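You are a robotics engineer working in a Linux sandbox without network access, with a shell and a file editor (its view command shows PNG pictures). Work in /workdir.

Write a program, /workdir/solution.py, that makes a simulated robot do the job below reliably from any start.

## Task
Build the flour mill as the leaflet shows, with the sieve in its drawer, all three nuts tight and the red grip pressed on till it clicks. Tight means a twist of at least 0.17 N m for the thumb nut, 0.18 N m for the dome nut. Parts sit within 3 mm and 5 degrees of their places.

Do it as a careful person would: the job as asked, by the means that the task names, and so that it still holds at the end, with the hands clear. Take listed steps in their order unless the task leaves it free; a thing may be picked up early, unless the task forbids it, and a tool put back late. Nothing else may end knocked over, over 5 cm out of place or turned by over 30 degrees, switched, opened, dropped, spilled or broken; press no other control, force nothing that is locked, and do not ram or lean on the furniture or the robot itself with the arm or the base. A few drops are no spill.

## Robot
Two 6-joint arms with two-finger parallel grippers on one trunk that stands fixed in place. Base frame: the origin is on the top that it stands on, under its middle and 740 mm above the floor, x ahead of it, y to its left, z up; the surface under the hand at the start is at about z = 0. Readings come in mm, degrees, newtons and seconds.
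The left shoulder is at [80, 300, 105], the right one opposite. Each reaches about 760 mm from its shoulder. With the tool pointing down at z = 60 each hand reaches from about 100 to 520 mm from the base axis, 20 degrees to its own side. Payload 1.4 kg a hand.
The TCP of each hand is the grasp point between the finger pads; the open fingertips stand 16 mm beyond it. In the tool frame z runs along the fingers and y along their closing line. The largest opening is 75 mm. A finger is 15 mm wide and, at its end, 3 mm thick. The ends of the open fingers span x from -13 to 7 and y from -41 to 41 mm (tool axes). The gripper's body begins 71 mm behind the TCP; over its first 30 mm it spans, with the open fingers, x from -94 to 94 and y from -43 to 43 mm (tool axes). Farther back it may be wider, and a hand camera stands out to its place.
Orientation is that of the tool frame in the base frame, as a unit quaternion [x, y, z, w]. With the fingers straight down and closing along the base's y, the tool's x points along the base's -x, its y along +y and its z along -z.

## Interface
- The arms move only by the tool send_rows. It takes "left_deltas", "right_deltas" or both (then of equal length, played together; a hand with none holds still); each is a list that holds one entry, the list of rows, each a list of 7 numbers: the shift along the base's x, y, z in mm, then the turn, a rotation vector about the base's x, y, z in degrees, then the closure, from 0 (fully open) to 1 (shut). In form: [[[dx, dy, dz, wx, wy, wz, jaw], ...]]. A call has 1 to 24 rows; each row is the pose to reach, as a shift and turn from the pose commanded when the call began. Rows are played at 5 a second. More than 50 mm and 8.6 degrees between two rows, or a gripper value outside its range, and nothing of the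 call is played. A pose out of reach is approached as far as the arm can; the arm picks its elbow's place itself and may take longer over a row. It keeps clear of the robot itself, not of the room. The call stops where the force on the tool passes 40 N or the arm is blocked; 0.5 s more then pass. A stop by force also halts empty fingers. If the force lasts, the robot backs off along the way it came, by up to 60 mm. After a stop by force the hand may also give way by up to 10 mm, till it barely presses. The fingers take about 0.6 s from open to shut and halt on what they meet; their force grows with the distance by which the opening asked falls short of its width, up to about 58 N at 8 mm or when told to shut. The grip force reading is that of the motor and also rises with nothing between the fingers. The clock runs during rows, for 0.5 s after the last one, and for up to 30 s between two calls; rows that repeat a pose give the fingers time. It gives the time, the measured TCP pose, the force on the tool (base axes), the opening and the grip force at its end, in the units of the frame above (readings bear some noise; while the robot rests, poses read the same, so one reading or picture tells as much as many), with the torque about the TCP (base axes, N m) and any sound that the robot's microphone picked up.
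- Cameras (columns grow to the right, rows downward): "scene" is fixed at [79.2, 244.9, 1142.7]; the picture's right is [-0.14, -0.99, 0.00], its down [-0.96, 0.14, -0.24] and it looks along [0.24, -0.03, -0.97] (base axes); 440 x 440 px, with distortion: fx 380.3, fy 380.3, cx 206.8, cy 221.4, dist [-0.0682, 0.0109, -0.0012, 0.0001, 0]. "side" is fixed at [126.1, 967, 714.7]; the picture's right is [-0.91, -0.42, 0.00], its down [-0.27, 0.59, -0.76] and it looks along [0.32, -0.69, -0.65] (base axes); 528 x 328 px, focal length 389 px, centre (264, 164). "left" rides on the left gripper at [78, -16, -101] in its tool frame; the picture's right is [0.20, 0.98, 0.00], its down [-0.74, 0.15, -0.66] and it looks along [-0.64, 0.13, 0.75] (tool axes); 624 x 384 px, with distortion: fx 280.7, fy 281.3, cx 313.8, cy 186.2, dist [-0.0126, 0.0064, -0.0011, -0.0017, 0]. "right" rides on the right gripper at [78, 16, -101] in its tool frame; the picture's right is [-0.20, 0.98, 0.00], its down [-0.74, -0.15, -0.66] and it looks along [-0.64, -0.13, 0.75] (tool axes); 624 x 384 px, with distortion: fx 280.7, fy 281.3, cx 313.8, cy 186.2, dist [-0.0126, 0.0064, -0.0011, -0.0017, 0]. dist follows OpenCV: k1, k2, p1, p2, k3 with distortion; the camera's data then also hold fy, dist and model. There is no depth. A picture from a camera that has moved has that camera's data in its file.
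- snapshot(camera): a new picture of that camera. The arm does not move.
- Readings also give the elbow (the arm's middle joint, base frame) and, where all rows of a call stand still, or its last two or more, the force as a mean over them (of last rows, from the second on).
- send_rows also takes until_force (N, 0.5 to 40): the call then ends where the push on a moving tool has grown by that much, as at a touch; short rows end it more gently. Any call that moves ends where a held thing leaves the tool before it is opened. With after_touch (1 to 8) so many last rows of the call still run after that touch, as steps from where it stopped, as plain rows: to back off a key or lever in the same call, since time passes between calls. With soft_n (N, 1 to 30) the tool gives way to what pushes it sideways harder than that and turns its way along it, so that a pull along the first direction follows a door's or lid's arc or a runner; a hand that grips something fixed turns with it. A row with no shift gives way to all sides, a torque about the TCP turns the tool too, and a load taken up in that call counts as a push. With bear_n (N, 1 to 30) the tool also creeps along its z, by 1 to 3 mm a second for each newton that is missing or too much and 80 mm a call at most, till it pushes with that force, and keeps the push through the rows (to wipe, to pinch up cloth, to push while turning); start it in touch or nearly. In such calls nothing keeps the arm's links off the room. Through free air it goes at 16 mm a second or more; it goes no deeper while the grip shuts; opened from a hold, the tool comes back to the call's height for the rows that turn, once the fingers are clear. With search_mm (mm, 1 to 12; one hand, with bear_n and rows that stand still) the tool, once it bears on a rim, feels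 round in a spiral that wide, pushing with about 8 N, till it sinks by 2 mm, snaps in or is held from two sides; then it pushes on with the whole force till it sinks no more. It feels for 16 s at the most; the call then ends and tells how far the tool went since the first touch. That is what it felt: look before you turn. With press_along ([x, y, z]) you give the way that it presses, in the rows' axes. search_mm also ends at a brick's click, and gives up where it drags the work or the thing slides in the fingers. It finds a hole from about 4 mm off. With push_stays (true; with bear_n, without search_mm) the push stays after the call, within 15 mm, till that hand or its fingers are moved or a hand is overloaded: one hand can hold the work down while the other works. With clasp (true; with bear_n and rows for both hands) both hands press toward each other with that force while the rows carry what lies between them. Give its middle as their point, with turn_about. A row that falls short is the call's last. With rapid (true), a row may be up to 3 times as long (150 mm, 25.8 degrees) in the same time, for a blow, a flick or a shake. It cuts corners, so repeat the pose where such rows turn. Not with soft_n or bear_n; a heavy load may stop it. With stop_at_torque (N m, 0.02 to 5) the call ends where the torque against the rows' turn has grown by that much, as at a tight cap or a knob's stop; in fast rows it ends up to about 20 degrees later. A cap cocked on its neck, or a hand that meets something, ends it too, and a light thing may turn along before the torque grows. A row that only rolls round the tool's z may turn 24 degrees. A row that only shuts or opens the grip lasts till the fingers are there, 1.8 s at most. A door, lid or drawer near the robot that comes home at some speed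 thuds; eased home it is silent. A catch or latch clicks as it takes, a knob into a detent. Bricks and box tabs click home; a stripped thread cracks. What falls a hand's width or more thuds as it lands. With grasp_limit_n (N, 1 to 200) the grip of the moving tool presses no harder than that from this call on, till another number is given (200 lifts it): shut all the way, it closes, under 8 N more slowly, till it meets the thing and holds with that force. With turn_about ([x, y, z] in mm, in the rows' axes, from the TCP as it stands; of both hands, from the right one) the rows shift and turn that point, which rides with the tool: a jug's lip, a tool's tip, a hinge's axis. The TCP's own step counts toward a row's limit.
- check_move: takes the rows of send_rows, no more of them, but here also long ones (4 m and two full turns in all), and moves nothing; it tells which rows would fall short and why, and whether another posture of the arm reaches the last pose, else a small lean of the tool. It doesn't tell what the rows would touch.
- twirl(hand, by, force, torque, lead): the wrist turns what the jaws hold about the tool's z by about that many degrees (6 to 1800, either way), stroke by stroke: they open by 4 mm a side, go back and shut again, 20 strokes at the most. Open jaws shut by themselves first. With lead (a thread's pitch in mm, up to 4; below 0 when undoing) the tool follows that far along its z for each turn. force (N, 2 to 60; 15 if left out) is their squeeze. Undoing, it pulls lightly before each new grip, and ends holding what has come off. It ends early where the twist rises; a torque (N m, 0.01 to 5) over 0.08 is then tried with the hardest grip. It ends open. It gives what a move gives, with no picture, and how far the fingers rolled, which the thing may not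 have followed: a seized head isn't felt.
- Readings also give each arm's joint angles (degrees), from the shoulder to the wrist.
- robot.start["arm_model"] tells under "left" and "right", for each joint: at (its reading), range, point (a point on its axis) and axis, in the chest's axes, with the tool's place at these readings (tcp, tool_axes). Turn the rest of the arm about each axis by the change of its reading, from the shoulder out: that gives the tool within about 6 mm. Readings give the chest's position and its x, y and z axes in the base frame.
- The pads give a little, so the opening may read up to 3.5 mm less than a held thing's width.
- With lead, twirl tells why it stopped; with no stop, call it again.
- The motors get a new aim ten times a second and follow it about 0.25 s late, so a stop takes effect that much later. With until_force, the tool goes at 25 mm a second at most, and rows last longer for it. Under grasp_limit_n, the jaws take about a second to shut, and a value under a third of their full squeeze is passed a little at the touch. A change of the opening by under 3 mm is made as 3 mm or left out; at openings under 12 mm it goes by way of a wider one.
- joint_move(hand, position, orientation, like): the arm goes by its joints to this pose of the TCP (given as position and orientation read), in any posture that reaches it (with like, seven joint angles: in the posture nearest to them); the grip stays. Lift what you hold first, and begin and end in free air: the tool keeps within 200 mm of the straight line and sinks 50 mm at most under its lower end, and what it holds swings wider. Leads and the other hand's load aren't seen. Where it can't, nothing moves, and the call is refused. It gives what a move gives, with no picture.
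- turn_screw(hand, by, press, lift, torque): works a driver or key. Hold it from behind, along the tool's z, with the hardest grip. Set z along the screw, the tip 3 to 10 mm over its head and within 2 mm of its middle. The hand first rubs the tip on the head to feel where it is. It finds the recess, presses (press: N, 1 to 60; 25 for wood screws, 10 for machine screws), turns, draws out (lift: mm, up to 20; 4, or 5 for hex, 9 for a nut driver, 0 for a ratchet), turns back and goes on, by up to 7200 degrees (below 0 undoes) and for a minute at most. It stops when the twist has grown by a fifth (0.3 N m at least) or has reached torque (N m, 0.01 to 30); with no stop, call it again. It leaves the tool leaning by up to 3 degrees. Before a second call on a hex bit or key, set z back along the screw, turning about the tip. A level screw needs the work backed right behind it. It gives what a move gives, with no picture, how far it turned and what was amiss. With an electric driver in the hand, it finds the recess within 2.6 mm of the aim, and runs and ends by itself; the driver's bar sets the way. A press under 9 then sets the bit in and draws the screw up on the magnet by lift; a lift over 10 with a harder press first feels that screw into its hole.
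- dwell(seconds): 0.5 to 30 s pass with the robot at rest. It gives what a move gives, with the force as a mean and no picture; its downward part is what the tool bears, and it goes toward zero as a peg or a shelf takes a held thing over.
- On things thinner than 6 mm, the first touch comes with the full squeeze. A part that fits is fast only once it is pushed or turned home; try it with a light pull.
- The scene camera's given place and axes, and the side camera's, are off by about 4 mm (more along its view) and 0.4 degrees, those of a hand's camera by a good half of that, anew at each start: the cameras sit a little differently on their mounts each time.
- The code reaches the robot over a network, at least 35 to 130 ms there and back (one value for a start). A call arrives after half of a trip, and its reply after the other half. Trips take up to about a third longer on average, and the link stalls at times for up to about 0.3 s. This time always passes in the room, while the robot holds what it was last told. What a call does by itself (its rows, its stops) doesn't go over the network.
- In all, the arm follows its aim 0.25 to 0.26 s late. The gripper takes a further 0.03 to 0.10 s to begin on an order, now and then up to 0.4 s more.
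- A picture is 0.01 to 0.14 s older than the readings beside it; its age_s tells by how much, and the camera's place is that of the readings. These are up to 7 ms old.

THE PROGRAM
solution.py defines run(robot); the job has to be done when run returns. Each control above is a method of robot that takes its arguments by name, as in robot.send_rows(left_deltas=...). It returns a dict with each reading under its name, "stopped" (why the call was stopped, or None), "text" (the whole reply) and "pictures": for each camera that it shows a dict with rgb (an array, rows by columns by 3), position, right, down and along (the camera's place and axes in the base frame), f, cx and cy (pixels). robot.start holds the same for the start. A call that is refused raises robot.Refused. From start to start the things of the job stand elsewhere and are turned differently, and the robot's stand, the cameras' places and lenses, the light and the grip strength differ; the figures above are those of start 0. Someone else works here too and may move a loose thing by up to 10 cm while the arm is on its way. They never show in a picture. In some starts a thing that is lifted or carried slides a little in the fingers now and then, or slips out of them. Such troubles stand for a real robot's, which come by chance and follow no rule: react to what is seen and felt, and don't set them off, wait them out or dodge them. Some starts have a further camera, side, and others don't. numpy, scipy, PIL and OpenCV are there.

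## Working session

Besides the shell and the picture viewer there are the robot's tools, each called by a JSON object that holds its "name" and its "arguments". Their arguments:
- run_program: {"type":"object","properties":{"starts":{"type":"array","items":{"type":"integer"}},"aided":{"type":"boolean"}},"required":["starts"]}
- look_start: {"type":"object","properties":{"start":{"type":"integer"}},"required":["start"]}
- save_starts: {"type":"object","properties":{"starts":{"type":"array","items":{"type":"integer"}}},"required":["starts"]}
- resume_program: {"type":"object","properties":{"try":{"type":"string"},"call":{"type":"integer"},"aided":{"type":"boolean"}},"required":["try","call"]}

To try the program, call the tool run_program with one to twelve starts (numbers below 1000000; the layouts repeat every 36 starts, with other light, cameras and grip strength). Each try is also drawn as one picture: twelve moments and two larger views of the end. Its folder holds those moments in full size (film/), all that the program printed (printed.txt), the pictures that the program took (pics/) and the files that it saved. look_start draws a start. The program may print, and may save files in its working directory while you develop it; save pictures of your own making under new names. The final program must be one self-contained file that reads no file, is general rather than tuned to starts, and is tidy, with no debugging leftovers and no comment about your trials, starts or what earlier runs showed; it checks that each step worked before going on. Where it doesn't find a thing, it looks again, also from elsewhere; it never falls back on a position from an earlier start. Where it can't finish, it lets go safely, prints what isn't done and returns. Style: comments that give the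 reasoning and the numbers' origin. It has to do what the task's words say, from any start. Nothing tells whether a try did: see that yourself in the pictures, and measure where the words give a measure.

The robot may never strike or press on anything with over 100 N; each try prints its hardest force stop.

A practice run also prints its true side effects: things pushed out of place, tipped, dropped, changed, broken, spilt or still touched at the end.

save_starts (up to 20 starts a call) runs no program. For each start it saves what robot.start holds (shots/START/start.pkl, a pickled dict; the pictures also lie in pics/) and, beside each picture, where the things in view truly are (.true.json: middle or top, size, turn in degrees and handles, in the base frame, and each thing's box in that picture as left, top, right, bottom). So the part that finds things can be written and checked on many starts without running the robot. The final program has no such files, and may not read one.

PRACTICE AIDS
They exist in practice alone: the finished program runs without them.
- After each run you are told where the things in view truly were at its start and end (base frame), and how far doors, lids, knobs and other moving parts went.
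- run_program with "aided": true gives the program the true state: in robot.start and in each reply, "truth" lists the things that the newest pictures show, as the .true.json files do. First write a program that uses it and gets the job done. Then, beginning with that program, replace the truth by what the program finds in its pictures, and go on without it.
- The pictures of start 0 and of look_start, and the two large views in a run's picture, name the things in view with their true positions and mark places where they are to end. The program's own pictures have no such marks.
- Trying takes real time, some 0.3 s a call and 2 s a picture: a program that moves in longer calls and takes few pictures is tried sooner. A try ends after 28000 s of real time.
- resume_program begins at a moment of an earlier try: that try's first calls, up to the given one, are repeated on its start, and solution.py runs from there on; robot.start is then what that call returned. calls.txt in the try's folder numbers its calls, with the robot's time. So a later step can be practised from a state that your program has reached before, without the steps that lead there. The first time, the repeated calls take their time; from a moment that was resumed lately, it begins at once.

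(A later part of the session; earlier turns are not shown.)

```bash
cd /workdir && cat src/p70_handle.py src/p75_fetch.py
```

```text
# ----------------------------------------------------------------------------
# Taking hold of things and carrying them.
# ----------------------------------------------------------------------------

# A hold: where the fingertips go in the thing's frame, which way the fingers lean, the width between
# them, and the least, best and greatest lean. The arm reaches the top of the mill only with the hand
# leaning outward, and a part keeps the lean it was picked with; the camera would meet the table
# beyond some 40 degrees.
Hold = collections.namedtuple("Hold", "point yaws width leans")
HOLDS = {
    # The case is turned by its green seat, with a rod passing between the fingers.
    "case": [Hold((0, 0, 75.0), (-24, -12, 0, 12, 24, 156, 168, 180, 192, 204), 69.4, (20, 20, 20))],
    # The inner finger goes into the sieve and clamps its wall to the drawer's front.
    "drawer": [Hold((0, -65.5, 34), (0, 180), 13.0, (-10, 5, 35))],
    "sieve": [Hold((x, 0, 10), (90, -90), 2.0, (0, 15, 45)) for x in (-42.5, 42.5)]
    + [Hold((0, y, 10), (0, 180), 2.0, (0, 15, 45)) for y in (-51.5, 51.5)],
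    "shaft": [Hold((0, 0, 66), (0,), 11.4, (15, 25, 55))],
    "cone": [Hold((0, 0, 1.8), (0,), 35.4, (10, 35, 45))],
    "ring": [Hold((0, 0, 19), (0,), 60.0, (10, 45, 50))],
    "hopper": [Hold((0, y, 36), (0,), 3.5, (10, 30, 45)) for y in (-42.3, 42.3)],
    "pillar": [Hold((0, 0, 57), (0,), 17.0, (10, 30, 45))],
    "bridge": [Hold((0, 0, 1.8), (0, 180), 30.0, (10, 35, 40))],
    "thumb nut": [Hold((0, 0, 2.2), (0,), 24.0, (10, 30, 40))],
    "bush": [Hold((0, 0, 9), (0,), 28.0, (10, 30, 40))],
    "spacer": [Hold((0, 0, 1.8), (0,), 26.0, (10, 30, 40))],
    "crank": [Hold((0, 0, 1.8), (0, 180, -25, 25, 155, 205), 24.0, (10, 35, 40)),
              Hold((CRANK_PIN_X, 0, 12.0), range(0, 360, 30), 8.0, (10, 30, 45))],
    "dome nut": [Hold((0, 0, 2.5), (0,), 25.0, (10, 35, 40))],
    "grip": [Hold((0, 0, 20), (0,), 31.6, (10, 35, 45))],
}
Grasp = collections.namedtuple("Grasp", "pose width cost")  # the tool's pose in the thing's frame


def leaning(point, yaw, lean):
    """The tool's pose with the fingers leaning toward `yaw` and their lowest corner at the point's
    height, set back so that the point's plumb line runs well inside their faces."""
    axes = rz(yaw) @ ry(-lean) @ FINGERS_DOWN
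    back = float(np.clip(FINGER_FRONT - lean / 8, 2.8, FINGER_FRONT))
    corners = np.array([(FINGER_FRONT, 0, FINGER_TIP), (-7, 0, FINGER_TIP - 1)]) @ axes.T
    return pose(point - heading(yaw) * back - np.r_[corners[0, :2], corners[:, 2].min()], axes)


def grasps(kind, any_lean=False):
    """The grasps that may serve on the mill; a thing that is only moved aside may be taken at any lean."""
    return [Grasp(leaning(hold.point, yaw, lean), hold.width, abs(lean - hold.leans[1]) / 10)
            for hold in HOLDS[kind] for yaw in hold.yaws
            for lean in (range(-40, 61, 5) if any_lean else range(hold.leans[0], hold.leans[2] + 1, 5))]


@functools.lru_cache(maxsize=None)
def grasps_across(kind, lean, end):
    """Grasps on a part that has fallen and rests at `lean`, with which the hand can roll it on to `end`
    and still be clear of the table."""
    T, found = resting(kind, lean), []
    for fall in (fall for fall in FALLS if (fall.kind, fall.lean) == (kind, lean)):
        x, y, z = carry(T, fall.point)
        fingers = fingers_body(round(opened(fall.width, 8)))
        for yaw, tilt in itertools.product((0, 180), range(-50, 56, 5)):
            G = inverse(T) @ leaning(np.array([x, y, max(1.8, z - 7)]), yaw, tilt)
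            palm, tips = (min(carry(resting(kind, at) @ G, body.points)[:, 2].min() for at in (lean, end))
                          for body in (PALM, fingers))
            if palm > 6 and tips > 1 and all(b.gap(G, body_of(kind), np.eye(4), 2.0) > 1 for b in (PALM, fingers)):
                found.append(Grasp(G, fall.width, abs(tilt) / 20 + gap_cost(palm) / 2))
    return found


def spins(kind):
    """The turns about its axis that leave a thing looking the same."""
    return range(0, 360, 15) if kind in ROUND else (0, 180) if kind in ("bridge", "sieve") else (0,)


def spun(angle):
    return upright(0, 0, 0, angle)


def lifted(T, height):
    return shifted(T, UP * height)


def opened(width, play):
    return min(FULL_OPENING, width + 2 * play)


def joint_cost(arm, poses):
    """0 for poses that the arm takes with ease, more near the ends of its joints, infinite beyond.
    Plans leave 3 degrees for what is learnt on the way."""
    qs = [arm.joints_for(T) for T in poses]
    room = min(joint_room(q) for q in qs)
    if room < (1 if arm.held else 3):
        return math.inf, qs
    return max(0, 12 - room) / 4 + (abs(qs[0][5]) + abs(qs[0][4])) / 90, qs


def gap_cost(gap):
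    return math.inf if gap < 2.5 else max(0.0, 12 - gap) ** 2 / 20


def cheapest(choices, extra):
    """Of (cost, choice) pairs the one that is cheapest with extra(choice) added, which is slow to find."""
    best = (math.inf, None)
    for cost, choice in sorted(choices, key=lambda item: item[0]):
        if cost >= best[0]:
            break
        cost += extra(choice)
        if cost < best[0]:
            best = (cost, choice)
    return best


PICK_HEIGHTS = (0, 15, 35)


def plan_pick(space, kind, T, grasp):
    """The cost of taking a thing at T with this grasp, and the spin at which that is."""
    choices, turns = [], spins(kind) if kind in ROUND else (0,)
    opening, world = opened(grasp.width, 8), space.arm.world
    if kind in ROUND and abs(T[2, 2]) < 0.995:  # turning about a tipped axis takes one finger toward the table
        turns = [0] + [spin for spin in (-30, -15, 15, 30)
                       if carry(T @ spun(spin) @ grasp.pose, fingers_body(round(opening)).points)[:, 2].min() > 2]
    for spin in turns:
        tool = T @ spun(spin) @ grasp.pose
        cost, qs = joint_cost(space.arm, [lifted(tool, h) for h in PICK_HEIGHTS])
        choices.append((cost + 10 * sum(norm(difference(tool, bad)) < 25 for bad in world.shunned), (spin, qs)))
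    cost, choice = cheapest(choices, lambda c: gap_cost(min(space.gap(q, opening, tips=False) for q in c[1])
                                                        + world.leeway))
    return cost, choice and choice[0]


def settle(arm, goal, point, sideways, up=1.0, tries=6):
    """Bring a point of the tool to where it is at the goal pose. The joints stick and then slip by
    about a millimetre, so this takes a few pushes."""
    lag = (arm.aim - arm.read)[:3, 3]
    for attempt in range(tries):
        if norm((arm.aim - arm.read)[:3, 3] - lag) > 7:  # more than friction explains: something is in the way
            break
        miss = carry(goal, point) - carry(arm.pose, point)
        askew = norm(difference(goal, arm.pose)[3:])
        landed = attempt > 1 and -2 < miss[2] < 0  # the fingertips may be on the table already
        if norm(miss[:2]) < sideways and (abs(miss[2]) < up or landed) and askew < 1.5:
            return True
        # Small turns are left alone: correcting them would set more joints slipping.
        arm.push(goal if askew > 1.0 else shifted(arm.pose, miss * (1.0 if attempt < 3 else 0.7)))
    return False


def reach_for(arm, thing, grasp, spin, heights):
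    """Bring the open fingers down round a thing, measuring it from above and again from each of the heights."""
    def goal(height=0.0):
        return lifted(thing.pose @ spun(spin) @ grasp.pose, height)

    world = arm.world
    arm.grip(opened(grasp.width, 8))
    space, qs = Space(arm), {height: arm.joints_for(goal(height)) for height in (60, 48)}
    top = next((h for h, q in qs.items() if joint_room(q) > 3 and space.gap(q, arm.width) > 6), PICK_HEIGHTS[-1])
    arm.travel(goal(top))
    if not world.look(arm, thing):
        arm.move(goal(top - 10))
        # A thing that the search has found at the same place again is there, though it shows badly.
        if not world.look(arm, thing) and not thing.misses(thing.place):
            raise Lost(thing)
    missed = 0
    for height in heights:
        if arm.move(goal(height), step=10, until_force=14):
            raise Trouble(f"the fingers met something over the {thing.kind}")
        world.look(arm, thing, extra=1)
        missed += world.seen[thing] is False
    if missed > 1 and not thing.parent and not thing.misses(thing.place):
        raise Lost(thing)
    settle(arm, goal(), (FINGER_FRONT, 0, FINGER_TIP), 1.2, 0.7)


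def shut_on(arm, thing, grasp, spin=0):
    width = arm.grip(0)
    if abs(width - grasp.width + 1) > min(4, grasp.width * 0.6 + 1) or width < grasp.width / 2:
        arm.grip(opened(grasp.width, 8))
        raise Lost(thing, "is not between the fingers")
    thing.local = thing.local @ spun(spin)
    thing.hand_to(arm.tool)
    arm.held, arm.clasp = thing, width


def take_hold(arm, thing, grasp, spin):
    arm.world.other(arm).park()
    arm.world.shunned.append(thing.pose @ spun(spin) @ grasp.pose)
    reach_for(arm, thing, grasp, spin, (22, 3))
    shut_on(arm, thing, grasp, spin)
    arm.world.shunned.pop()
    centre_in_fingers(arm, thing, grasp)
    arm.world.look(arm, thing, extra=0)


def pick(arm, thing, grasp, spin):
    """Take a thing up from where it stands, and see how it then hangs in the fingers."""
    take_hold(arm, thing, grasp, spin)
    arm.withdraw(30)
    for _ in range(3):
        thing.loosen([0.3, 0.3, 0.3, 1.0, 1.0, 0.5])
        arm.world.look(arm, thing, extra=0)
        if thing.place[2] > 25:
            return
        arm.withdraw(36 - thing.place[2])


def centre_in_fingers(arm, thing, grasp):
    """Shutting moves the thing to the middle between the fingers and squares it to their faces."""
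    belief = thing.belief
    to_thing = adjoint(inverse(thing.local))
    free = to_thing @ np.diag([0.3, 4.0, 0.3, 3.0, 0.5, 3.0])
    belief.cov[thing.rows, thing.rows] += free @ free.T
    link = adjoint(thing.local) @ belief.link(thing, arm.tool)
    miss = difference(inverse(thing.local @ grasp.pose), np.eye(4))
    weight = np.diag(np.array([0, 1 / 0.3, 0, 1 / 0.6, 0, 0 if thing.kind in ROUND else 1 / 0.8]) ** 2)
    if thing.kind in ROUND:  # only its axis is squared, which leans in the tool's frame
        about = np.r_[0, 0, 0, np.cross(thing.local[:3, 2], (0, 1, 0))]
        weight[3, 3] = 0
        weight += np.outer(about, about) / 0.6 ** 2
    belief.learn(link, weight, weight @ miss)


def put_down(arm, thing, T):
    """Set the held thing down at T. If that is somewhat tilted, it settles as the fingers open."""
    world = arm.world

    def goal(height):
        return lifted(T @ inverse(thing.local), height)

    arm.travel(goal(30))
    world.look(arm, thing)
    arm.move(goal(4), step=8)
    arm.push(goal(0), step=3)
    arm.glide(lifted(arm.aim, -5), 3)
    left, unrest = thing.pose, abs(lean_of(T) - rest_of(thing.kind, T))
    arm.release(7)
    lay(thing, left, 2 + unrest / 8, 3 + unrest / 4)
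    arm.withdraw(45)
    if not world.look(arm, thing):
        raise Lost(thing, "does not stand where it was put")
# ----------------------------------------------------------------------------
# Getting a part into a hand, by way of a free spot if need be.
# ----------------------------------------------------------------------------

ELBOW_ROOM = Body([tube(85, 0, 0, 60, "room")], 12.0)


def best_pick(space, kind, T, choices):
    """Of (cost, grasp, ...) choices the cheapest for taking a thing at T: its cost, spin and the choice."""
    found = {}

    def extra(n):
        cost, found[n] = plan_pick(space, kind, T, choices[n][1])
        return cost

    cost, n = cheapest([(choice[0], n) for n, choice in enumerate(choices)], extra)
    return (cost, None, None) if n is None else (cost, found[n], choices[n])


def reach_cost(arm, kind, T, grasp):
    """What the joints alone say of a grasp on a thing at T, with a round thing facing the arm."""
    poses = [T @ grasp.pose]
    if kind in ROUND and T[2, 2] > 0.995:
        poses = [upright(*T[:3, 3], arm.radial(T[:3, 3]) + turn) @ grasp.pose for turn in (0, 100, -100, 180)]
    costs = (joint_cost(arm, [at, lifted(at, PICK_HEIGHTS[-1])])[0] for at in poses)
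    return next((cost for cost in costs if cost < math.inf), math.inf)


def free_spots(world, thing, reserved, lean):
    """(cost, pose), best first, for places where the thing, tipped by that angle, would be well clear
    of all else. They lie where the kit lay, so they are on the table for sure."""
    body, spots = body_of(thing.kind), []
    space = Space(world.builder, [thing], reserved, alone=True)
    for x, y in itertools.product(range(130, 510, 20), range(-400, 620, 20)):
        far = [norm((x, y) - arm.origin[:2, 3]) for arm in (world.builder, world.helper)]
        if min(far) < 185 or far[0] > 570:
            continue
        for yaw in (0,) if thing.kind in ROUND and not lean else range(0, 360, 30):
            T = upright(x, y, 0, yaw) @ resting(thing.kind, lean)
            if (carry(T, body.points[::5])[:, :2] @ world.field[:, :2].T + world.field[:, 2]).max() < 5:
                gap = space.gap_of(body, T, 45.0)
                if gap < -body.reach / 3:
                    break
                if gap > 12:
                    spots.append(((45 - gap) / 8 + abs(far[0] - 330) / 100, T))
    return sorted(spots, key=lambda spot: spot[0])


def best_spot(world, thing, carriers, wanted, reserved, lean):
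    """Where to put a thing, and by which of the (cost, arm, grasp, ...) carriers, so that the building
    arm can then take it by one of the wanted grasps. Failing that, any spot is a step on the way."""
    kind, builder, choices = thing.kind, world.builder, []
    spaces = {arm: Space(arm, [thing], alone=True) for arm in world.arms.values()}
    for cost, T in free_spots(world, thing, reserved, lean):
        carrying = sorted((c[0] + reach_cost(c[1], kind, T, c[2]), n) for n, c in enumerate(carriers))
        if carrying[0][0] < math.inf:
            taking = min([40] + [g.cost + reach_cost(builder, kind, T, g) for g in wanted]) if wanted else 0
            choices += [(cost + more + taking, cost, T, carriers[n]) for more, n in carrying[:3] if more < math.inf]
        if sum(choice[0] < 30 for choice in choices) > 300:
            break
    best = (math.inf, None, None)
    for n, (least, cost, T, carrier) in enumerate(sorted(choices, key=lambda choice: choice[0])[:400]):
        if best[0] < least + n / 10:  # the longer the search, the more it settles for
            break
        putting, spin = plan_pick(spaces[carrier[1]], kind, T, carrier[2])
        cost += carrier[0] + putting
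        if cost < best[0] and wanted:
            cost += min(40, best_pick(spaces[builder], kind, T, [(g.cost, g) for g in wanted])[0])
        if cost < best[0]:
            best = (cost, T @ spun(spin), carrier)
    if best[1] is None:
        raise Trouble(f"no free spot for the {kind}")
    world.note("spot", kind, best[2][1].side, best[1][:2, 3], round(bearing(best[1][:3, 1]) - 90), round(best[0], 1), "lean", lean)
    return best[1:]


def carriers_of(world, thing, end, without=()):
    """Some different ways to take a thing up and have it end at that angle, as (cost, arm, grasp, spin)."""
    kind, carriers = thing.kind, []
    tiers = [grasps_across(kind, fallen(thing), end)] if fallen(thing) else [grasps(kind), grasps(kind, any_lean=True)]
    for tier, arm in itertools.product(tiers, world.arms.values()):
        space = Space(arm, [thing, *without], alone=True)
        choices = [(g.cost / 2, g) for g in tier]
        for _ in range(0 if tier is not tiers[0] and any(carrier[0] < 5 for carrier in carriers) else 4):
            cost, spin, choice = best_pick(space, kind, thing.pose, choices)
            if choice is None:
                break
            carriers.append((cost + 2 * (arm is not world.builder), arm, choice[1], spin))
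            choices = [c for c in choices if norm(difference(c[1].pose, choice[1].pose)) > 12]
    return carriers


def easy_grasps(thing):
    return [grasp for grasp in grasps(thing.kind) if grasp.cost < 0.6 and not fallen(thing)]


def relay(world, thing, wanted, reserved=(), patience=2):
    """Move a thing to a free spot, with either arm. If its neighbours hem it in, they go first."""
    lean = fallen(thing)
    carriers = carriers_of(world, thing, lean)
    near = sorted((t for t in world.loose() if t is not thing),
                  key=lambda t: body_of(t.kind).gap(t.pose, body_of(thing.kind), thing.pose, 150.0))[:4]
    if not carriers and patience and near and carriers_of(world, thing, lean, near):
        neighbour = next((t for t in near if carriers_of(world, thing, lean, [t])), near[0])
        relay(world, neighbour, easy_grasps(neighbour), [*reserved, (ELBOW_ROOM, thing.pose)], patience - 1)
        return relay(world, thing, wanted, reserved, patience - 1)
    if not carriers:
        raise Lost(thing, "seems to lie where neither hand gets at it")
    T, (_, arm, grasp, spin) = best_spot(world, thing, carriers, wanted, reserved, lean)
    pick(arm, thing, grasp, spin)
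    return put_down(arm, thing, T)


def safe_tips(kind):
    """A round part that is let go within three quarters of the angle at which it would topple comes to stand."""
    topples = math.degrees(math.atan2(SHAPES[kind][0].profile[1, 0], body_of(kind).middle[2]))
    return range(0, math.ceil(min(0.75 * topples, min(rests(kind)[1:]) / 2)), 8)


def roll_over(world, thing):
    """Bring a part that has fallen a step nearer to standing. Near the table the hand can tip by 80
    degrees in all, so a part that is upside down goes onto its side first."""
    kind, lean = thing.kind, fallen(thing)
    ends = safe_tips(kind) if lean < 180 else (rests(kind)[1], 100, 108)
    for end in ends:
        carriers = carriers_of(world, thing, end)
        if carriers:
            T, (_, arm, grasp, spin) = best_spot(world, thing, carriers, [], (), end)
            pick(arm, thing, grasp, spin)
            return put_down(arm, thing, T)
    # No hand gets at it from the side that it takes to roll it, so it is first laid another way round.
    return relay(world, thing, [grasp._replace(cost=grasp.cost + end / 8) for end in ends
                                for grasp in grasps_across(kind, lean, end)])


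def grasp_of(arm):
    """The grasp that an arm truly has on what it holds."""
    return Grasp(inverse(arm.held.local), arm.clasp, 0)


def set_aside(arm):
    """Put the held thing on the table: standing if the grasp lets it, else lying."""
    thing, grasp = arm.held, grasp_of(arm)
    tips = safe_tips(thing.kind) if thing.kind in ROUND and thing.kind != "shaft" else ()
    for lean in [*(tip * side for tip in tips for side in (1, -1)), *rests(thing.kind), 0]:
        tool = resting(thing.kind, lean) @ grasp.pose
        if carry(tool, PALM.points)[:, 2].min() > 6 and tool[2, 2] < 0:
            return put_down(arm, thing, best_spot(arm.world, thing, [(0, arm, grasp)], [], (), lean)[0])
    raise Trouble(f"the {thing.kind} can't be put down as it is held")


def ways_to_take(world, thing, plan):
    """The cheapest way to take a thing by a grasp that also serves at its goal, as (cost, arm, spin,
    grasp), and the grasps that would serve the building arm. plan(space, grasp) tells that cost."""
    ways, wanted, usable = [], [], grasps(thing.kind)
    if fallen(thing):  # only a long part leaves the hand room to take it straight from lying to its place
        usable = grasps_across(thing.kind, fallen(thing), 0) if thing.kind in TALL else []
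    for arm in (world.builder, world.helper):
        space = Space(arm, [thing], alone=True)
        choices = [(g.cost + plan(space, g), g) for g in usable]
        cost, spin, choice = best_pick(space, thing.kind, thing.pose, choices)
        ways.append((cost + 2 * (arm is not world.builder), arm, spin, choice and choice[1]))
        if arm is world.builder:
            wanted = [g._replace(cost=cost) for cost, g in sorted(choices, key=lambda c: c[0])[:8] if cost < math.inf]
    return min(ways, key=lambda way: way[0]), wanted


def fetch(world, thing, plan):
    """Get a thing into a hand, by a grasp that also serves at its goal. Returns that arm."""
    arm = world.holder(thing)
    if arm and world.attempt % 3 == 2 and thing.kind not in TALL:  # the fault may lie in how it is held
        with contextlib.suppress(Trouble):
            set_aside(arm)
    if arm and arm.held and plan(Space(arm, [thing]), grasp_of(arm)) < math.inf:
        return arm
    if arm and arm.held:
        set_aside(arm)
    moves = 0
    for _ in range(7):
        (cost, arm, spin, grasp), wanted = ways_to_take(world, thing, plan)
        world.note("way", thing.kind, round(cost, 1), arm.side, grasp and round(180 - lean_of(grasp.pose)), [round(g.cost, 1) for g in wanted[:1]])
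        # A grasp that is very cramped where the thing lies is worse than moving the thing once.
        if cost < (wanted[0].cost + 12 if wanted and not moves else math.inf):
            pick(arm, thing, grasp, spin)
            return arm
        if wanted and moves < 3:
            relay(world, thing, wanted)
            moves += 1
        elif fallen(thing) and thing.kind != "shaft":
            roll_over(world, thing)
        else:
            break
    raise Trouble(f"no grasp takes the {thing.kind} to its place")
```

```bash
cd /workdir && cat src/p80_fit.py src/p85_screw.py
```

```text
# ----------------------------------------------------------------------------
# Lowering parts into their places.
# ----------------------------------------------------------------------------

# A seat: the height of a part's foot when it is home and its place there, in the frame of what it goes
# on; the heights at which that foot meets something that it has to slip over or into; how far above
# the seat it may be let go; and for a nut how far it has to be screwed down, and the thread's pitch.
Seat = collections.namedtuple("Seat", "kind z gates x y on drop thread pitch", defaults=(0, 0, "case", 0, 0, 0))
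SHAFT_FOOT = 64.8
SHAFT_TOP, SHOULDER_TOP = SHAFT_FOOT + SHAFT_LENGTH, SHAFT_FOOT + 103
SIEVE_SEAT = Seat("sieve", 24, (46,), y=-8.5, on="drawer", drop=14)
CRANK_SEAT = Seat("crank", SHOULDER_TOP + 9, (SHAFT_TOP,))
DOME_SEAT = Seat("dome nut", SHOULDER_TOP + 20, (SHAFT_TOP,), thread=8, pitch=1.25)
GRIP_SEAT = Seat("grip", 9, (CRANK_PIN_TOP,), x=CRANK_PIN_X, on="crank", thread=2)
DROOP = pose(UP, ry(8))  # till it is clamped, the crank's weight tips it in the play of its hole
NUT_SEATS = [Seat("thumb nut", 156, (ROD_TOP,), x=x, thread=6, pitch=1.0) for x in (ROD_X, -ROD_X)]
STACK = [
    Seat("shaft", SHAFT_FOOT, (BEARING_TOP,)),
    Seat("cone", 86.8, (SHAFT_TOP, SHOULDER_TOP), drop=32),
    Seat("ring", DECK, (SHAFT_TOP, 81.3), drop=2),
    Seat("hopper", 94, (SHAFT_TOP, 102)),
    *(Seat("pillar", DECK, (ROD_TOP,), x=x, drop=16) for x in (ROD_X, -ROD_X)),
    Seat("bridge", 146, (SHAFT_TOP, ROD_TOP, 154)),
    *NUT_SEATS,
    Seat("bush", 147, (SHAFT_TOP, SHOULDER_TOP, 156)),
    Seat("spacer", SHOULDER_TOP, (SHAFT_TOP,)),
    CRANK_SEAT, DOME_SEAT, GRIP_SEAT,
]


def seated(seat, spin=0.0, above=0.0):
    return upright(seat.x, seat.y, seat.z + above, spin)


def plan_put(space, seat, base, grasp, turns):
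    """The cost of lowering a part with this grasp onto a base at that pose, at the best of the
    (cost, spin) turns; then that spin and the height of letting go."""
    if seat is CRANK_SEAT and abs(grasp.pose[0, 3]) > CRANK_PIN_X / 2:  # held by its pin, it sags
        return math.inf, None, None
    T, top = base @ seated(seat, 0, seat.thread), seat.gates[0] - seat.z - seat.thread + 16
    heights = np.r_[np.arange(top, seat.drop + 8, -16), np.arange(seat.drop, -1, -2 if seat.drop < 30 else -4)]
    choices = [(cost + joint_cost(space.arm, [lifted(T @ spun(spin) @ grasp.pose, h) for h in (top, 0)])[0], spin)
               for cost, spin in turns]
    lowest, leeway = {}, space.arm.world.leeway + 3 * bool(space.arm.held)  # a grasp never turns out quite as planned

    def extra(spin):
        best, least = math.inf, 15.0
        for h in heights:
            # Seated, the fingertips are close over the part below: judge from 3 mm higher.
            q = space.arm.joints_for(lifted(T @ spun(spin) @ grasp.pose, h + 3))
            least = min(least, space.gap(q, opened(grasp.width, 3)) + leeway if q is not None else 0)
            if gap_cost(least) == math.inf:
                break
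            if h <= seat.drop and gap_cost(least) + h / 6 < best:
                best, lowest[spin] = gap_cost(least) + h / 6, h
        return best

    cost, spin = cheapest(choices, extra)
    return cost, spin, lowest.get(spin)


def feel_in(arm, point, along, width, twist=0.0):
    """Bear on with this light force and sweep a spiral across it: a part goes in where it passes its hole.
    The joints' friction takes up the first 3 mm or so of the spiral's radius."""
    centre, about = arm.aim, carry(arm.aim, point)
    across = np.linalg.svd(along[None])[2][1:]
    aims = []
    for k in range(int(22 * width)):
        aim = turned(centre, UP * twist * math.sin(k / 2), about)
        aims.append(arm.pressing(shifted(aim, heading(45 * k)[:2] @ across * (1.5 + k / 4)), point, along))
    arm.send([between(centre, aims[0], 0.5), *aims, arm.pressing(centre, point, along)])


def peek(arm, over, base):
    """The sieve hides the drawer when the hand is at that pose, so the drawer is measured from aside."""
    space, aside = Space(arm), unit((over @ arm.held.local - over)[:3, 3] * (1, 1, 0))
    for height, shift in itertools.product((0, 30, 65), (80, 55)):
        q = arm.joints_for(shifted(over, aside * shift + UP * height))
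        if joint_room(q) > 2 and space.gap(q, arm.width, arm.load()) > 8:
            arm.go(q)
            if not arm.world.look(arm, base, extra=3) and not base.misses(base.place):
                raise Lost(base)
            return True
    return False


def lower(arm, thing, seat, spin, release):
    """Thread the held part down to its seat, or to so far above it."""
    world = arm.world
    base, shaft = world.the(seat.on), world.the("shaft")
    end, guides = seat.z + seat.thread + release, [base]
    if SHAFT_TOP in seat.gates:  # the shaft leans by up to a degree in the play of its bearing
        shaft.put(base, seated(STACK[0]), [0.2, 0.2, 0.3, 0.7, 0.7, 0])
        guides.append(shaft)

    def place(z, gate):
        T = base.pose @ upright(seat.x, seat.y, z, spin)
        return pose(carry(shaft.pose, UP * (z - SHAFT_FOOT)), T[:3, :3]) if gate in (SHAFT_TOP, SHOULDER_TOP) else T

    def goal(z, gate):
        return place(z, gate) @ inverse(thing.local)

    def look(*wanted):
        thing.loosen([0.1, 0.1, 0.1, 0.3, 0.3, 0.2])
        world.look(arm, thing, *wanted)
        return any(world.seen[guide] is not False for guide in wanted)

    def past(gate):
        """A part that stands on the rim sinks by 2 or 3 mm too, as the fingers and the wrist give."""
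        return threaded(world, thing, seat, max(gate - 6, (gate + end) / 2 - 0.5))

    def enter(gate):
        for attempt in range(3):
            if past(gate):
                return True
            if attempt:
                arm.move(goal(gate + 6, gate), step=6)
            elif not descend(gate + 5, gate):
                return False
            look(*guides[:1 + (gate == SHAFT_TOP)])
            # A picture is least sure along its line of sight, so further attempts aim nearer and farther.
            aside = unit((thing.pose - arm.eye.pose)[:3, 3] * (1, 1, 0)) * (0, 1.0, -1.0)[attempt]
            settle(arm, shifted(goal(gate + 2.5, gate), aside), thing.local[:3, 3], 0.6, 1.5)
            world.note("aligned", difference(thing.pose, place(gate, gate)))
            over, sunk = arm.aim, lifted(arm.aim, -4.5 - min(9, gate - end + 2))
            arm.glide(sunk, 1.5)
            world.note("sank to", difference(thing.pose, place(gate, gate)))
            if not past(gate):
                arm.send(arm.line_to(over, 5) + arm.line_to(lifted(over, -3), 1.5, over))  # the rim has led it aside
                feel_in(arm, thing.local[:3, 3], -3 * UP, 1 + attempt / 3, 0 if thing.kind in ROUND else 2)
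                arm.glide(sunk, 2)
                world.note("felt", difference(thing.pose, place(gate, gate)))
        return past(gate)

    def descend(z, gate):
        """Step by step, since the joints' friction would set off a stop by force that is fine enough.
        If something is in the way, the soft arm bears on it with about half a newton for each mm."""
        for _ in range(10):
            height = carry(inverse(base.pose), thing.place)[2]
            if height < z + 2 or arm.strain()[2] < -12:
                break
            arm.push(goal(max(z, height - 20), gate), step=7)
        return threaded(world, thing, seat, z + 4.5)

    if not threaded(world, thing, seat, seat.gates[0]):
        measured = seat is SIEVE_SEAT and peek(arm, goal(seat.gates[0] + 16, None), base)
        arm.travel(goal(seat.gates[0] + 16, None))
        if not look(*guides) and not measured:
            arm.tool.loosen(3 * SLACK)
            if not look(*guides) and not base.misses(base.place):
                raise Lost(base)
        settle(arm, goal(seat.gates[0] + 10, seat.gates[0]), thing.local[:3, 3], 4, 5, tries=2)
    entered = all(map(enter, seat.gates))
    if entered and descend(end + 1, seat.gates[-1]):
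        short = (goal(end, seat.gates[-1]) - arm.pose)[2, 3]
        arm.glide(lifted(arm.aim, short - (0 if release else 3)), 3)
        look(base)
        world.note("end", difference(thing.pose, place(end, seat.gates[-1])))
        off = norm((thing.pose - place(end, seat.gates[-1]))[:2, 3])
        if off < (8 if thing.kind in ROUND else 4.5) and (seat is not SIEVE_SEAT or past(seat.gates[-1])):
            return
    elif entered and seat.drop and world.leeway:  # it binds in the fingers again; let go, it slides down by itself
        return
    arm.move(lifted(arm.pose, 10), step=5)
    arm.move(goal(seat.gates[0] + 16, None), step=8)
    thing.loosen([1, 1, 1, 3, 3, 1])
    arm.tool.loosen(2 * SLACK)
    raise Trouble(f"the {thing.kind} does not go on")


def threaded(world, thing, seat, below):
    """Is the part over its seat, with its foot below that height?"""
    T = inverse(world.the(seat.on).pose) @ thing.pose
    x, y, z = T[:3, 3]
    if thing.kind in TWO_FOLD:  # such a wide part may be down at one end only
        z += 50 * math.sin(math.radians(lean_of(T)))
    return math.hypot(x - seat.x, y - seat.y) < 8 and seat.z - 12 < z < below


def let_go(arm, thing, seat, spin):
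    """Open the fingers and look at the part: tells whether it is down on its seat, or on its thread."""
    world = arm.world
    base = world.the(seat.on)
    thing.hand_to(base)
    left, rest = thing.local, seated(seat, spin, seat.thread)
    arm.release(4)

    def expect():
        thing.known = True
        if seat is CRANK_SEAT:
            thing.put(base, rest @ DROOP, [1.5, 1.5, 0.7, 2, 2, 4])
        else:
            play = 1.2 if seat.gates == (SHAFT_TOP,) else 0.4
            thing.put(base, rest, [play, play, 1.2, 0.7, 0.7, 0 if thing.kind in ROUND else 1.0])

    expect()
    seen = False
    for height in (10, max(25, seat.gates[0] - left[2, 3])):
        arm.withdraw(height)
        seen = seen or world.look(arm, thing, base) or world.seen[thing]
    off = difference(thing.local, rest)
    world.note("seated", seen, off)
    if not seen and search(world, thing):
        raise Trouble(f"the {thing.kind} has fallen off")
    if not seen:  # it was on its way down and is not on the table: its neighbours hide it
        expect()
        return True
    return off[2] < 4 if seat is CRANK_SEAT else off[2] < 2.6 and norm(off[3:5]) < 4


def bring(world, thing, seat, turns=None):
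    """Take a part and lower it to its seat at one of the (cost, spin) turns. Returns the arm and spin."""
    base = world.the(seat.on)
    turns = turns or [(0, spin) for spin in spins(thing.kind)]

    def plan(space, grasp):
        return plan_put(space, seat, base.pose, grasp, turns)[0]

    arm = world.holder(thing)
    if threaded(world, thing, seat, seat.gates[0]):  # an earlier attempt has left it part way down
        if not arm:
            (cost, arm, spin, grasp), _ = ways_to_take(world, thing, lambda *_: 0)
            if cost == math.inf:
                raise Trouble(f"neither hand gets at the {thing.kind}")
            take_hold(arm, thing, grasp, spin)
        spin, release = yaw_of(inverse(base.pose) @ thing.pose), seat.drop
        spin = spin - wrap(spin, 180) if thing.kind in TWO_FOLD else spin
    else:
        arm = fetch(world, thing, plan)
        cost, spin, release = plan_put(Space(arm, [thing]), seat, base.pose, grasp_of(arm), turns)
        if cost == math.inf:
            raise Trouble(f"the {thing.kind} has shifted too far in the fingers")
    try:
        lower(arm, thing, seat, spin, release)
    except Lost as lost:
        if lost.thing is not thing or not threaded(world, thing, seat, seat.gates[0] + 20):
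            raise  # else it may only have slid down to where it belongs
    return arm, spin


def fit_part(world, thing, seat, turns=None):
    arm, spin = bring(world, thing, seat, turns)
    if not let_go(arm, thing, seat, spin):
        raise Trouble(f"the {thing.kind} is not down")
# ----------------------------------------------------------------------------
# Nuts. The hand can't point straight down at the top of the mill, so the whole
# arm swings the leaning fingers about the thread, stroke by stroke.
# ----------------------------------------------------------------------------

NUT_HOLD = 3.5  # the fingertips stay this far over the nut's foot, clear of what it is screwed down on
NUT_PLAY = 6.0  # on the way back each finger stands off by this much
SNUG, TIGHT = 0.11, 0.24  # N m: the first firm rise, and a third over the twist that is asked for
FINGER_TIGHT = 36  # degrees from snug to where the fingers slip on the nut, at about 0.35 N m


def plan_stroke(space, kind, T):
    """The grasp and the first and last spin of the longest clockwise stroke round a nut at T."""
    best = (None, 0, 0)
    opening = opened(HOLDS[kind][0].width, NUT_PLAY)
    facing = round(space.arm.radial(T[:3, 3]) - yaw_of(T))
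    for lean in (30, 35, 25, 40, 45):
        grasp, first = leaning((0, 0, NUT_HOLD), 0, lean), None
        for spin in range(facing + 80, facing - 85, -5):
            qs = [space.arm.joints_for(lifted(T @ spun(spin) @ grasp, h)) for h in (-8, 3, 12)]
            if min(map(joint_room, qs)) < 5 or space.gap(qs[1], opening, enough=8) < 4:
                first = None
                continue
            first = spin if first is None else first
            if first - spin > best[1] - best[2]:
                best = (grasp, first, spin)
    return best


class Spanner:
    """One arm's strokes on one nut."""

    def __init__(self, arm, nut):
        self.arm, self.nut = arm, nut
        self.grasp, self.first, self.last = plan_stroke(Space(arm, [nut]), nut.kind, nut.pose)
        if self.first - self.last < 40:
            raise Trouble(f"no room to turn the {nut.kind}")
        self.width = HOLDS[nut.kind][0].width
        self.open = opened(self.width, NUT_PLAY)

    def goal(self, spin, height=0.0):
        return lifted(self.nut.pose @ spun(spin) @ self.grasp, height)

    def spin(self):
        return self.first + wrap(yaw_of(inverse(self.nut.pose) @ self.arm.pose @ inverse(self.grasp)) - self.first)

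    def arc(self, start, end, height=0.0):
        """Rows of up to 20 degrees; the last is repeated, as rapid rows cut corners."""
        spins = np.linspace(start, end, int(abs(end - start) / 20.01) + 2)[1:]
        return [self.arm.aim_for(self.goal(spin, height)) for spin in (*spins, end)]

    def approach(self):
        self.arm.grip(self.open)
        over = [self.goal(self.first, height) for height in (25, 18)]
        self.arm.travel(next((T for T in over if joint_room(self.arm.joints_for(T)) > 2), self.goal(self.first, 12)))
        self.arm.world.look(self.arm, self.nut, self.nut.parent)
        self.arm.move(self.goal(self.first), step=8)

    def line_up(self):
        self.arm.world.look(self.arm, self.nut)
        settle(self.arm, self.goal(self.first), (FINGER_FRONT, 0, FINGER_TIP), 2.2, 1.6, tries=2)

    def spin_down(self, press):
        """A quick stroke and back, for a nut that runs freely."""
        forth, back = [self.arm.aim] + self.arc(self.first, self.last, -press), self.arc(self.last, self.first)
        back.insert(0, forth[-1])
        if self.arm.send(forth + back, [0] * len(forth) + [self.open] * len(back), rapid=True):
            self.swing_back()

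    def swing_back(self):
        self.arm.grip(self.open)
        start = self.spin()
        if norm(difference(self.goal(start), self.arm.pose)[:3]) > 10:
            self.arm.move(self.goal(start), step=6)
        self.arm.send(self.arc(start, self.first), rapid=True)

    def twist(self, by, torque=None):
        """Grip and turn till the torque is met; tells the turn made and whether it was."""
        arm, start = self.arm, self.spin()
        if abs(arm.grip(0) - self.width + 1) > 3:
            raise Trouble(f"the fingers missed the {self.nut.kind}")
        if torque:
            stopped = arm.send(self.arc(start, start - by), rapid=True, stop_at_torque=torque)
        else:
            turns = np.linspace(0, by, int(abs(by) / 5) + 2)
            stopped = arm.send([arm.aim_for(self.goal(start - turn)) for turn in turns])
        turn = start - self.spin()
        self.swing_back()
        return turn, "torque" in (stopped or "")


def screw_down(arm, nut, seat, attend=None):
    """Run a nut that sits on its thread down to its seat and tighten it. Before each stroke, attend
    is told how many millimetres are left."""
    spanner = Spanner(arm, nut)
    stroke = spanner.first - spanner.last
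    arm.world.note("stroke", round(180 - lean_of(spanner.grasp)), spanner.first, spanner.last)

    def sink(turn):
        nut.turns += turn / 360
        nut.local = lifted(nut.local, -turn / 360 * seat.pitch)
        nut.loosen([0, 0, 0.25, 0, 0, 0])

    spanner.approach()
    for n in range(int(16 * 360 / stroke)):
        if n % 3 == 0 or n % 2 == 0 and nut.local[2, 3] - seat.z < 2.2:
            spanner.line_up()
        left = nut.local[2, 3] - seat.z
        arm.world.note("left", round(left, 2))
        if attend:
            attend(left)
        # Pictures give the height to 2 mm, and counting the turns to one; near the seat, go by feel.
        if left > 2.2 and nut.turns < seat.thread / seat.pitch - 1.4:
            spanner.spin_down(6 if n < 3 else 0)  # some 3 N of push, till the thread has caught
            sink(stroke)
            continue
        turn, snug = spanner.twist(stroke, SNUG)
        arm.world.note("twist", round(turn), snug)
        sink(turn)
        stops = 0
        for _ in range(3 if snug else 0):
            spanner.twist(FINGER_TIGHT)
            turn, tight = spanner.twist(20, TIGHT)
            arm.world.note("check", round(turn), tight)
            stops = stops + 1 if tight else 0
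            if tight and turn < 14 or stops > 1:  # the soft wrist alone gives by 10 to 16 degrees at this twist
                return spanner
    raise Trouble(f"the {nut.kind} does not get tight")


def tighten_thumb_nut(world, nut, seat):
    world.helper.park()
    screw_down(world.builder, nut, seat)
    world.builder.withdraw(30)
```

```bash
cd /workdir && cat src/p87_crank.py src/p82_drawer.py; cat dev/go.py
```

```text
# ----------------------------------------------------------------------------
# The crank. The shaft turns along with the dome nut, so the other hand holds
# the crank's pin meanwhile.
# ----------------------------------------------------------------------------


def pin_poses(T, grasp):
    """The hand's poses at the pin of a crank that is level at T or droops from there, and over it."""
    return [lifted(T @ tip @ grasp.pose, height) for tip in (np.eye(4), DROOP) for height in (0, 38)]


def steadying(world, T):
    """(cost, grasp) choices for the helping hand on the pin of a crank at T, judged by the joints and
    by how far the hand stays beyond the shaft, as seen from the building arm."""
    away = heading(world.builder.radial(T[:3, 3]))
    for lean, yaw in itertools.product(range(35, 80, 10), range(0, 360, 15)):
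        point = np.array([CRANK_PIN_X, 0, 12.0]) + heading(yaw) * lean / 9  # a flat hand takes it deeper
        grasp = Grasp(leaning(point, yaw, lean), 8.0, 0)
        palm = (carry(T @ grasp.pose, (0, 0, -110)) - T[:3, 3])[:2]
        if abs(wrap(yaw + yaw_of(T) - world.helper.radial(T[:3, 3]))) < 70 and norm(palm) > 85:
            cost = joint_cost(world.helper, pin_poses(T, grasp))[0]
            yield cost + max(0, 80 - palm @ away[:2]) / 20 + lean / 40, grasp


def best_steadying(world, T):
    """The cheapest of those grasps that leaves the building arm room to swing round the dome nut."""
    builder, helper, without = world.builder, world.helper, [world.the("crank"), world.the("dome nut")]
    space = Space(helper, without, alone=True)
    nut = T[:3, 3] + UP * (DOME_SEAT.z - CRANK_SEAT.z + NUT_HOLD + 4)
    swing = [builder.joints_for(leaning(nut, builder.radial(nut) + spin, 40)) for spin in (-50, -25, 0, 25, 50)]

    def extra(grasp):
        qs = [helper.joints_for(at) for at in pin_poses(T, grasp)]
        cost = gap_cost(min(space.gap(q, 24) for q in qs))
        if cost < math.inf:
            beside = Space(builder, without, other_at=qs[0])
            clear = sum(joint_room(q) > 3 and beside.gap(q, 37) > 9 for q in swing)
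            cost += {5: 0, 4: 2, 3: 6}.get(clear, math.inf)
        return cost

    return cheapest(sorted(steadying(world, T), key=lambda choice: choice[0])[:30], extra)


def fit_crank(world):
    """It goes on where the helping hand can get at it, and clear of the rods, which it would droop on."""
    case = world.the("case")
    off_rods = {spin: abs(wrap(spin, 180)) for spin in range(0, 360, 10)}
    turns = [(best_steadying(world, case.pose @ seated(CRANK_SEAT, spin))[0] + max(0, 40 - off) / 2, spin)
             for spin, off in off_rods.items() if off > 15]
    turns = sorted(turn for turn in turns if turn[0] < math.inf)[:10]
    world.note("crank turns", np.array(turns).T)
    if not turns:
        raise Trouble("the other hand would not get at the crank")
    fit_part(world, world.the("crank"), CRANK_SEAT, turns)


def tighten_dome_nut(world):
    builder, helper = world.builder, world.helper
    case, crank, nut = world.the("case"), world.the("crank"), world.the("dome nut")
    builder.park()
    level = seated(CRANK_SEAT, yaw_of(crank.local))
    _, grasp = best_steadying(world, case.pose @ level)
    if grasp is None:
        raise Trouble("the other hand can't get at the crank")
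    world.note("steady", round(180 - lean_of(grasp.pose)), round(yaw_of(crank.pose @ grasp.pose)))
    reach_for(helper, crank, grasp, 0, (20, 8))
    if not 4 < helper.grip(0) < 11:
        raise Trouble("the fingers missed the crank's pin")
    # Tipped, the crank bites on the shaft and keeps that from turning.
    helper.glide(lifted(helper.aim, -6), 3)
    hold, raised = inverse(crank.pose) @ helper.pose, []

    def attend(left):
        """The nut would jam on the tipped crank's high side, so for the last turns the crank is held
        level, and pushed toward the shaft instead."""
        if left < 4 and not raised:
            raised.append(seated(CRANK_SEAT, yaw_of(crank.local)))
            T = case.pose @ raised[0]
            helper.move(T @ hold, step=3)
            settle(helper, T @ hold, UP * FINGER_TIP, 3, 1.5, tries=2)
            helper.glide(shifted(helper.aim, -4 * T[:3, 0]), 3)
            crank.put(case, raised[0], [1, 1, 0.5, 2, 2, 2])

    screw_down(builder, nut, DOME_SEAT, attend)
    helper.release(6)
    helper.withdraw(35)
    crank.loosen([0.5, 0.5, 0.5, 0.5, 3, 4])
    world.look(helper, crank)
    world.note("crank", world.seen[crank], difference(crank.local, seated(CRANK_SEAT, yaw_of(crank.local)))[3:], crank.local[:3, 3], nut.local[:3, 3])
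    builder.withdraw(30)
    helper.park()
    if abs(crank.local[2, 0]) > math.sin(math.radians(4)):  # half of its droop when it is loose
        raise Trouble("the crank is not clamped level")


def point_crank(world):
    """The leaflet shows the crank along the bridge, to the right. The tight nut turns it there."""
    arm, case, crank = world.builder, world.the("case"), world.the("crank")
    if abs(yaw_of(crank.local)) < 2.5:
        return
    spanner = Spanner(arm, world.the("dome nut"))
    spanner.approach()
    for _ in range(10):
        crank.put(case, seated(CRANK_SEAT, yaw_of(crank.local)), [0.8, 0.8, 0.5, 1, 1, 8])
        world.look(arm, crank, case)
        off = wrap(yaw_of(crank.local) - 160) + 160  # only a small overshoot is turned back
        world.note("crank at", round(off, 1), world.seen[crank])
        if abs(off) < 2.5:
            arm.withdraw(30)
            return
        spanner.line_up()
        turn, _ = spanner.twist(min(off, spanner.first - spanner.last))
        crank.local = spun(-turn) @ crank.local
    raise Trouble("the crank does not turn")


def fit_grip(world):
    crank, grip = world.the("crank"), world.the("grip")
    arm, spin = bring(world, grip, GRIP_SEAT)
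    aim, point = arm.aim_for(crank.pose @ seated(GRIP_SEAT, spin) @ inverse(grip.local)), grip.local[:3, 3]
    world.heard, clicked = "", False
    for force in (12, 18, 24, 30, 35):  # push fits take 6 to 30 N
        if arm.held and not clicked:
            arm.glide(arm.pressing(aim, point, -UP * force), 6)
            clicked = "snap" in world.heard or "click" in world.heard
    world.note("heard", world.heard)
    arm.glide(aim, 8)
    let_go(arm, grip, GRIP_SEAT._replace(thread=0), spin)
    if not clicked and grip.local[2, 3] > GRIP_SEAT.z + 0.8:
        raise Trouble("the grip has not clicked")
# ----------------------------------------------------------------------------
# The drawer. It is carried in as far as the fingers fit under the case's top
# plate, and then pushed home by its knob.
# ----------------------------------------------------------------------------

DRAWER_OUT, DRAWER_LET_GO = 135.0, 34.0  # how far it stands out: clear of the case's foot, and at the end
DRAWER_FOOT, DRAWER_LIFT = 12.0, 1.2  # it has 4 mm of room above it, and may as well touch below
LEDGE, MOUTH = 121.5, 112.0  # here its back is over the case's foot but short of its top, and at its walls


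def in_lane(out, above=DRAWER_LIFT):
    return pose((0, -out, DRAWER_FOOT + above))


def behind_knob(grasp, out):
    """The pose, in the case's frame, of shut fingers that touch the knob of a drawer that is so far out."""
    return in_lane(out, 0) @ shifted(grasp.pose, (0, -27.5, -16))


def lane_poses(grasp):
    """The tool's poses, in the case's frame, all through putting the drawer in."""
    return ([in_lane(DRAWER_OUT, above) @ grasp.pose for above in (25, DRAWER_LIFT)]
            + [in_lane(out) @ grasp.pose for out in (85, DRAWER_LET_GO)]
            + [in_lane(DRAWER_LET_GO, 35) @ grasp.pose, behind_knob(grasp, DRAWER_LET_GO + 10), behind_knob(grasp, 0)])


def plan_lane(space, case, grasp):
    cost, qs = joint_cost(space.arm, [case @ T for T in lane_poses(grasp)])
    if cost == math.inf:
        return cost
    return cost + gap_cost(min(space.gap(q, opening) for q, opening in zip(qs, (13, 13, 13, 21, 21, 0, 0))))


def slide_in(arm):
    """Carry the held drawer into the case."""
    world = arm.world
    case, drawer = world.the("case"), world.the("drawer")

    def goal(out, above=DRAWER_LIFT):
        return case.pose @ in_lane(out, above) @ inverse(drawer.local)

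    def out():
        return -carry(inverse(case.pose), drawer.place)[1]

    def look():
        drawer.loosen([0.2, 0.2, 0.2, 0.4, 0.4, 0.4])
        case.loosen(lying("case", 0.3, 0.2))
        world.look(arm, drawer, case)
        if world.seen[case] is False and not world.look(arm, case):
            raise Lost(case)
        world.note("drawer", difference(drawer.pose, case.pose @ in_lane(0)))

    arm.travel(goal(DRAWER_OUT, 25))
    look()
    for attempt in range(4):
        back = carry(drawer.local, (0, 50, 0))
        settle(arm, goal(LEDGE + 4, 9), back, 2.5, 2.5)
        look()
        settle(arm, goal(LEDGE, 6), back, 1.2, 2)
        settle(arm, goal(LEDGE, 0.5), back, 0.8, 1)
        world.note("ledge", difference(drawer.pose, case.pose @ in_lane(0, 0)))
        arm.glide(shifted(arm.aim, case.pose[:3, 1] * (out() - MOUTH + 12)), 2)
        if out() > MOUTH - 5:
            feel_in(arm, back, case.pose[:3, 1], 1 + attempt / 3)
        if out() < MOUTH - 5:
            break
        arm.move(goal(DRAWER_OUT, 9), step=6)
    else:
        raise Trouble("the drawer does not go into the case")
    for stop in (80, 55, DRAWER_LET_GO):
        arm.push(goal(stop), step=5, until_force=8)
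        look()
    if out() > DRAWER_LET_GO + 20:
        raise Trouble("the drawer sticks")
    arm.glide(lifted(arm.aim, -5), 2)
    stands = out()
    arm.release(4)
    drawer.put(case, in_lane(stands, 0), [0.8, 2, 0.3, 0.3, 0.3, 0.8])
    arm.withdraw(35)


def push_home(world):
    arm, case, drawer = world.builder, world.the("case"), world.the("drawer")
    space = Space(arm, [drawer], alone=True)
    grasp = cheapest([(g.cost, g) for g in grasps("drawer")], lambda g: plan_lane(space, case.pose, g))[1]
    if grasp is None:
        raise Trouble("no room to push the drawer")
    world.helper.park()
    arm.grip(0)
    for force in (3.5, 4.5, 6):  # the case itself slides at about 8 N
        arm.travel(case.pose @ behind_knob(grasp, 10 - drawer.local[1, 3]))
        arm.move(case.pose @ behind_knob(grasp, 0), step=4)
        arm.glide(arm.pressing(arm.aim, UP * 8, case.pose[:3, 1] * force), 4)
        arm.move(case.pose @ behind_knob(grasp, 10), step=8)
        arm.withdraw(20)
        drawer.put(case, in_lane(0, 0), [0.8, 3, 0.3, 0.3, 0.3, 0.5])
        case.loosen(lying("case", 1, 0.5))
        seen = world.look(arm, drawer, case)
        world.note("home", seen, difference(drawer.local, in_lane(0, 0)))
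        if seen and drawer.local[1, 3] > -1.5:
            return
    raise Trouble("the drawer does not shut")


def fit_drawer(world):
    case, drawer = world.the("case"), world.the("drawer")
    if drawer.parent is not case:
        if not world.holder(drawer):
            make_site(world)
        slide_in(fetch(world, drawer, lambda space, g: plan_lane(space, case.pose, g)))
    push_home(world)
"""dev runner: the real steps, with logs and checkpoints"""
from h import *
import h
def truths(w,kinds=None):
    L=[(tpose(t),t) for t in getattr(w.robot,'truth',[]) or []]
    case=[T for (k,T),t in L if k=='case']
    if case: w.true_case=case[0]
    C=getattr(w,'true_case',None); out=[]
    for (k,T),t in L:
        if k in SHAPES and (kinds is None or k in kinds):
            if C is not None and k!='case' and norm((T-C)[:2,3])<100: D=inverse(C)@T; out.append(f"{k} rel({D[0,3]:.0f},{D[1,3]:.0f},{t['foot_top_z'][0]:.0f}) y{yaw_of(D):.0f} t{t.get('tilt')}")
            elif kinds: out.append(f"{k} at {t['centre']} y{t['yaw']} t{t.get('tilt')}")
    return '; '.join(out)
_insist=insist
def run(robot,ck=None,stop=None):
    watchdog(3000)
    if ck:
        N[0],(w,i)=pickle.load(open(ck,'rb')); w.robot=Tap(robot)
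        for t in w.things: t.solids=SHAPES[t.kind]
        for s,a in w.arms.items(): a.note(read_pose(robot.start,s))
    else: w=World(Tap(robot)); i=0
    todo=list(steps(w))
    def note(self,*a):
        if a[0] in('offer','\nview'): return
        log('  *',*a)
        if a[0]=='TROUBLE': log('    in',' '.join(f'{f.name}' for f in traceback.extract_tb(a[1].__traceback__)[1:]),'| truth:',truths(w,[getattr(a[1],'thing',w.things[0]).kind]))
    World.note=note
    try:
        for i in range(i,len(todo)):
            name,step=todo[i]; log(f'=== {i} {name}'); c0=time.process_time()
            insist(w,step)
            kind=[k for k in SHAPES if name.endswith(k)]
            log(f"--- done {name} t={w.robot.last['time']:.0f} cpu {time.process_time()-c0:.0f} | {truths(w,kind+['case'])}")
            checkpoint((w,i+1),w,f'{i+1:02d}')
            if stop is not None and i>=stop: break
        else: log('BUILT')
    except Trouble as e: log('GAVE UP',e,'in',' '.join(f.name for f in traceback.extract_tb(e.__traceback__)[1:]))
    except Exception: log('CRASH',traceback.format_exc())
    else:
        for a in w.arms.values():
            with contextlib.suppress(Trouble): a.park()
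    w.robot.snapshot(camera='scene'); log('END',truths(w),f"t={w.robot.last['time']:.0f} cpu {time.process_time():.0f} real {time.time()-T0:.0f}")
```

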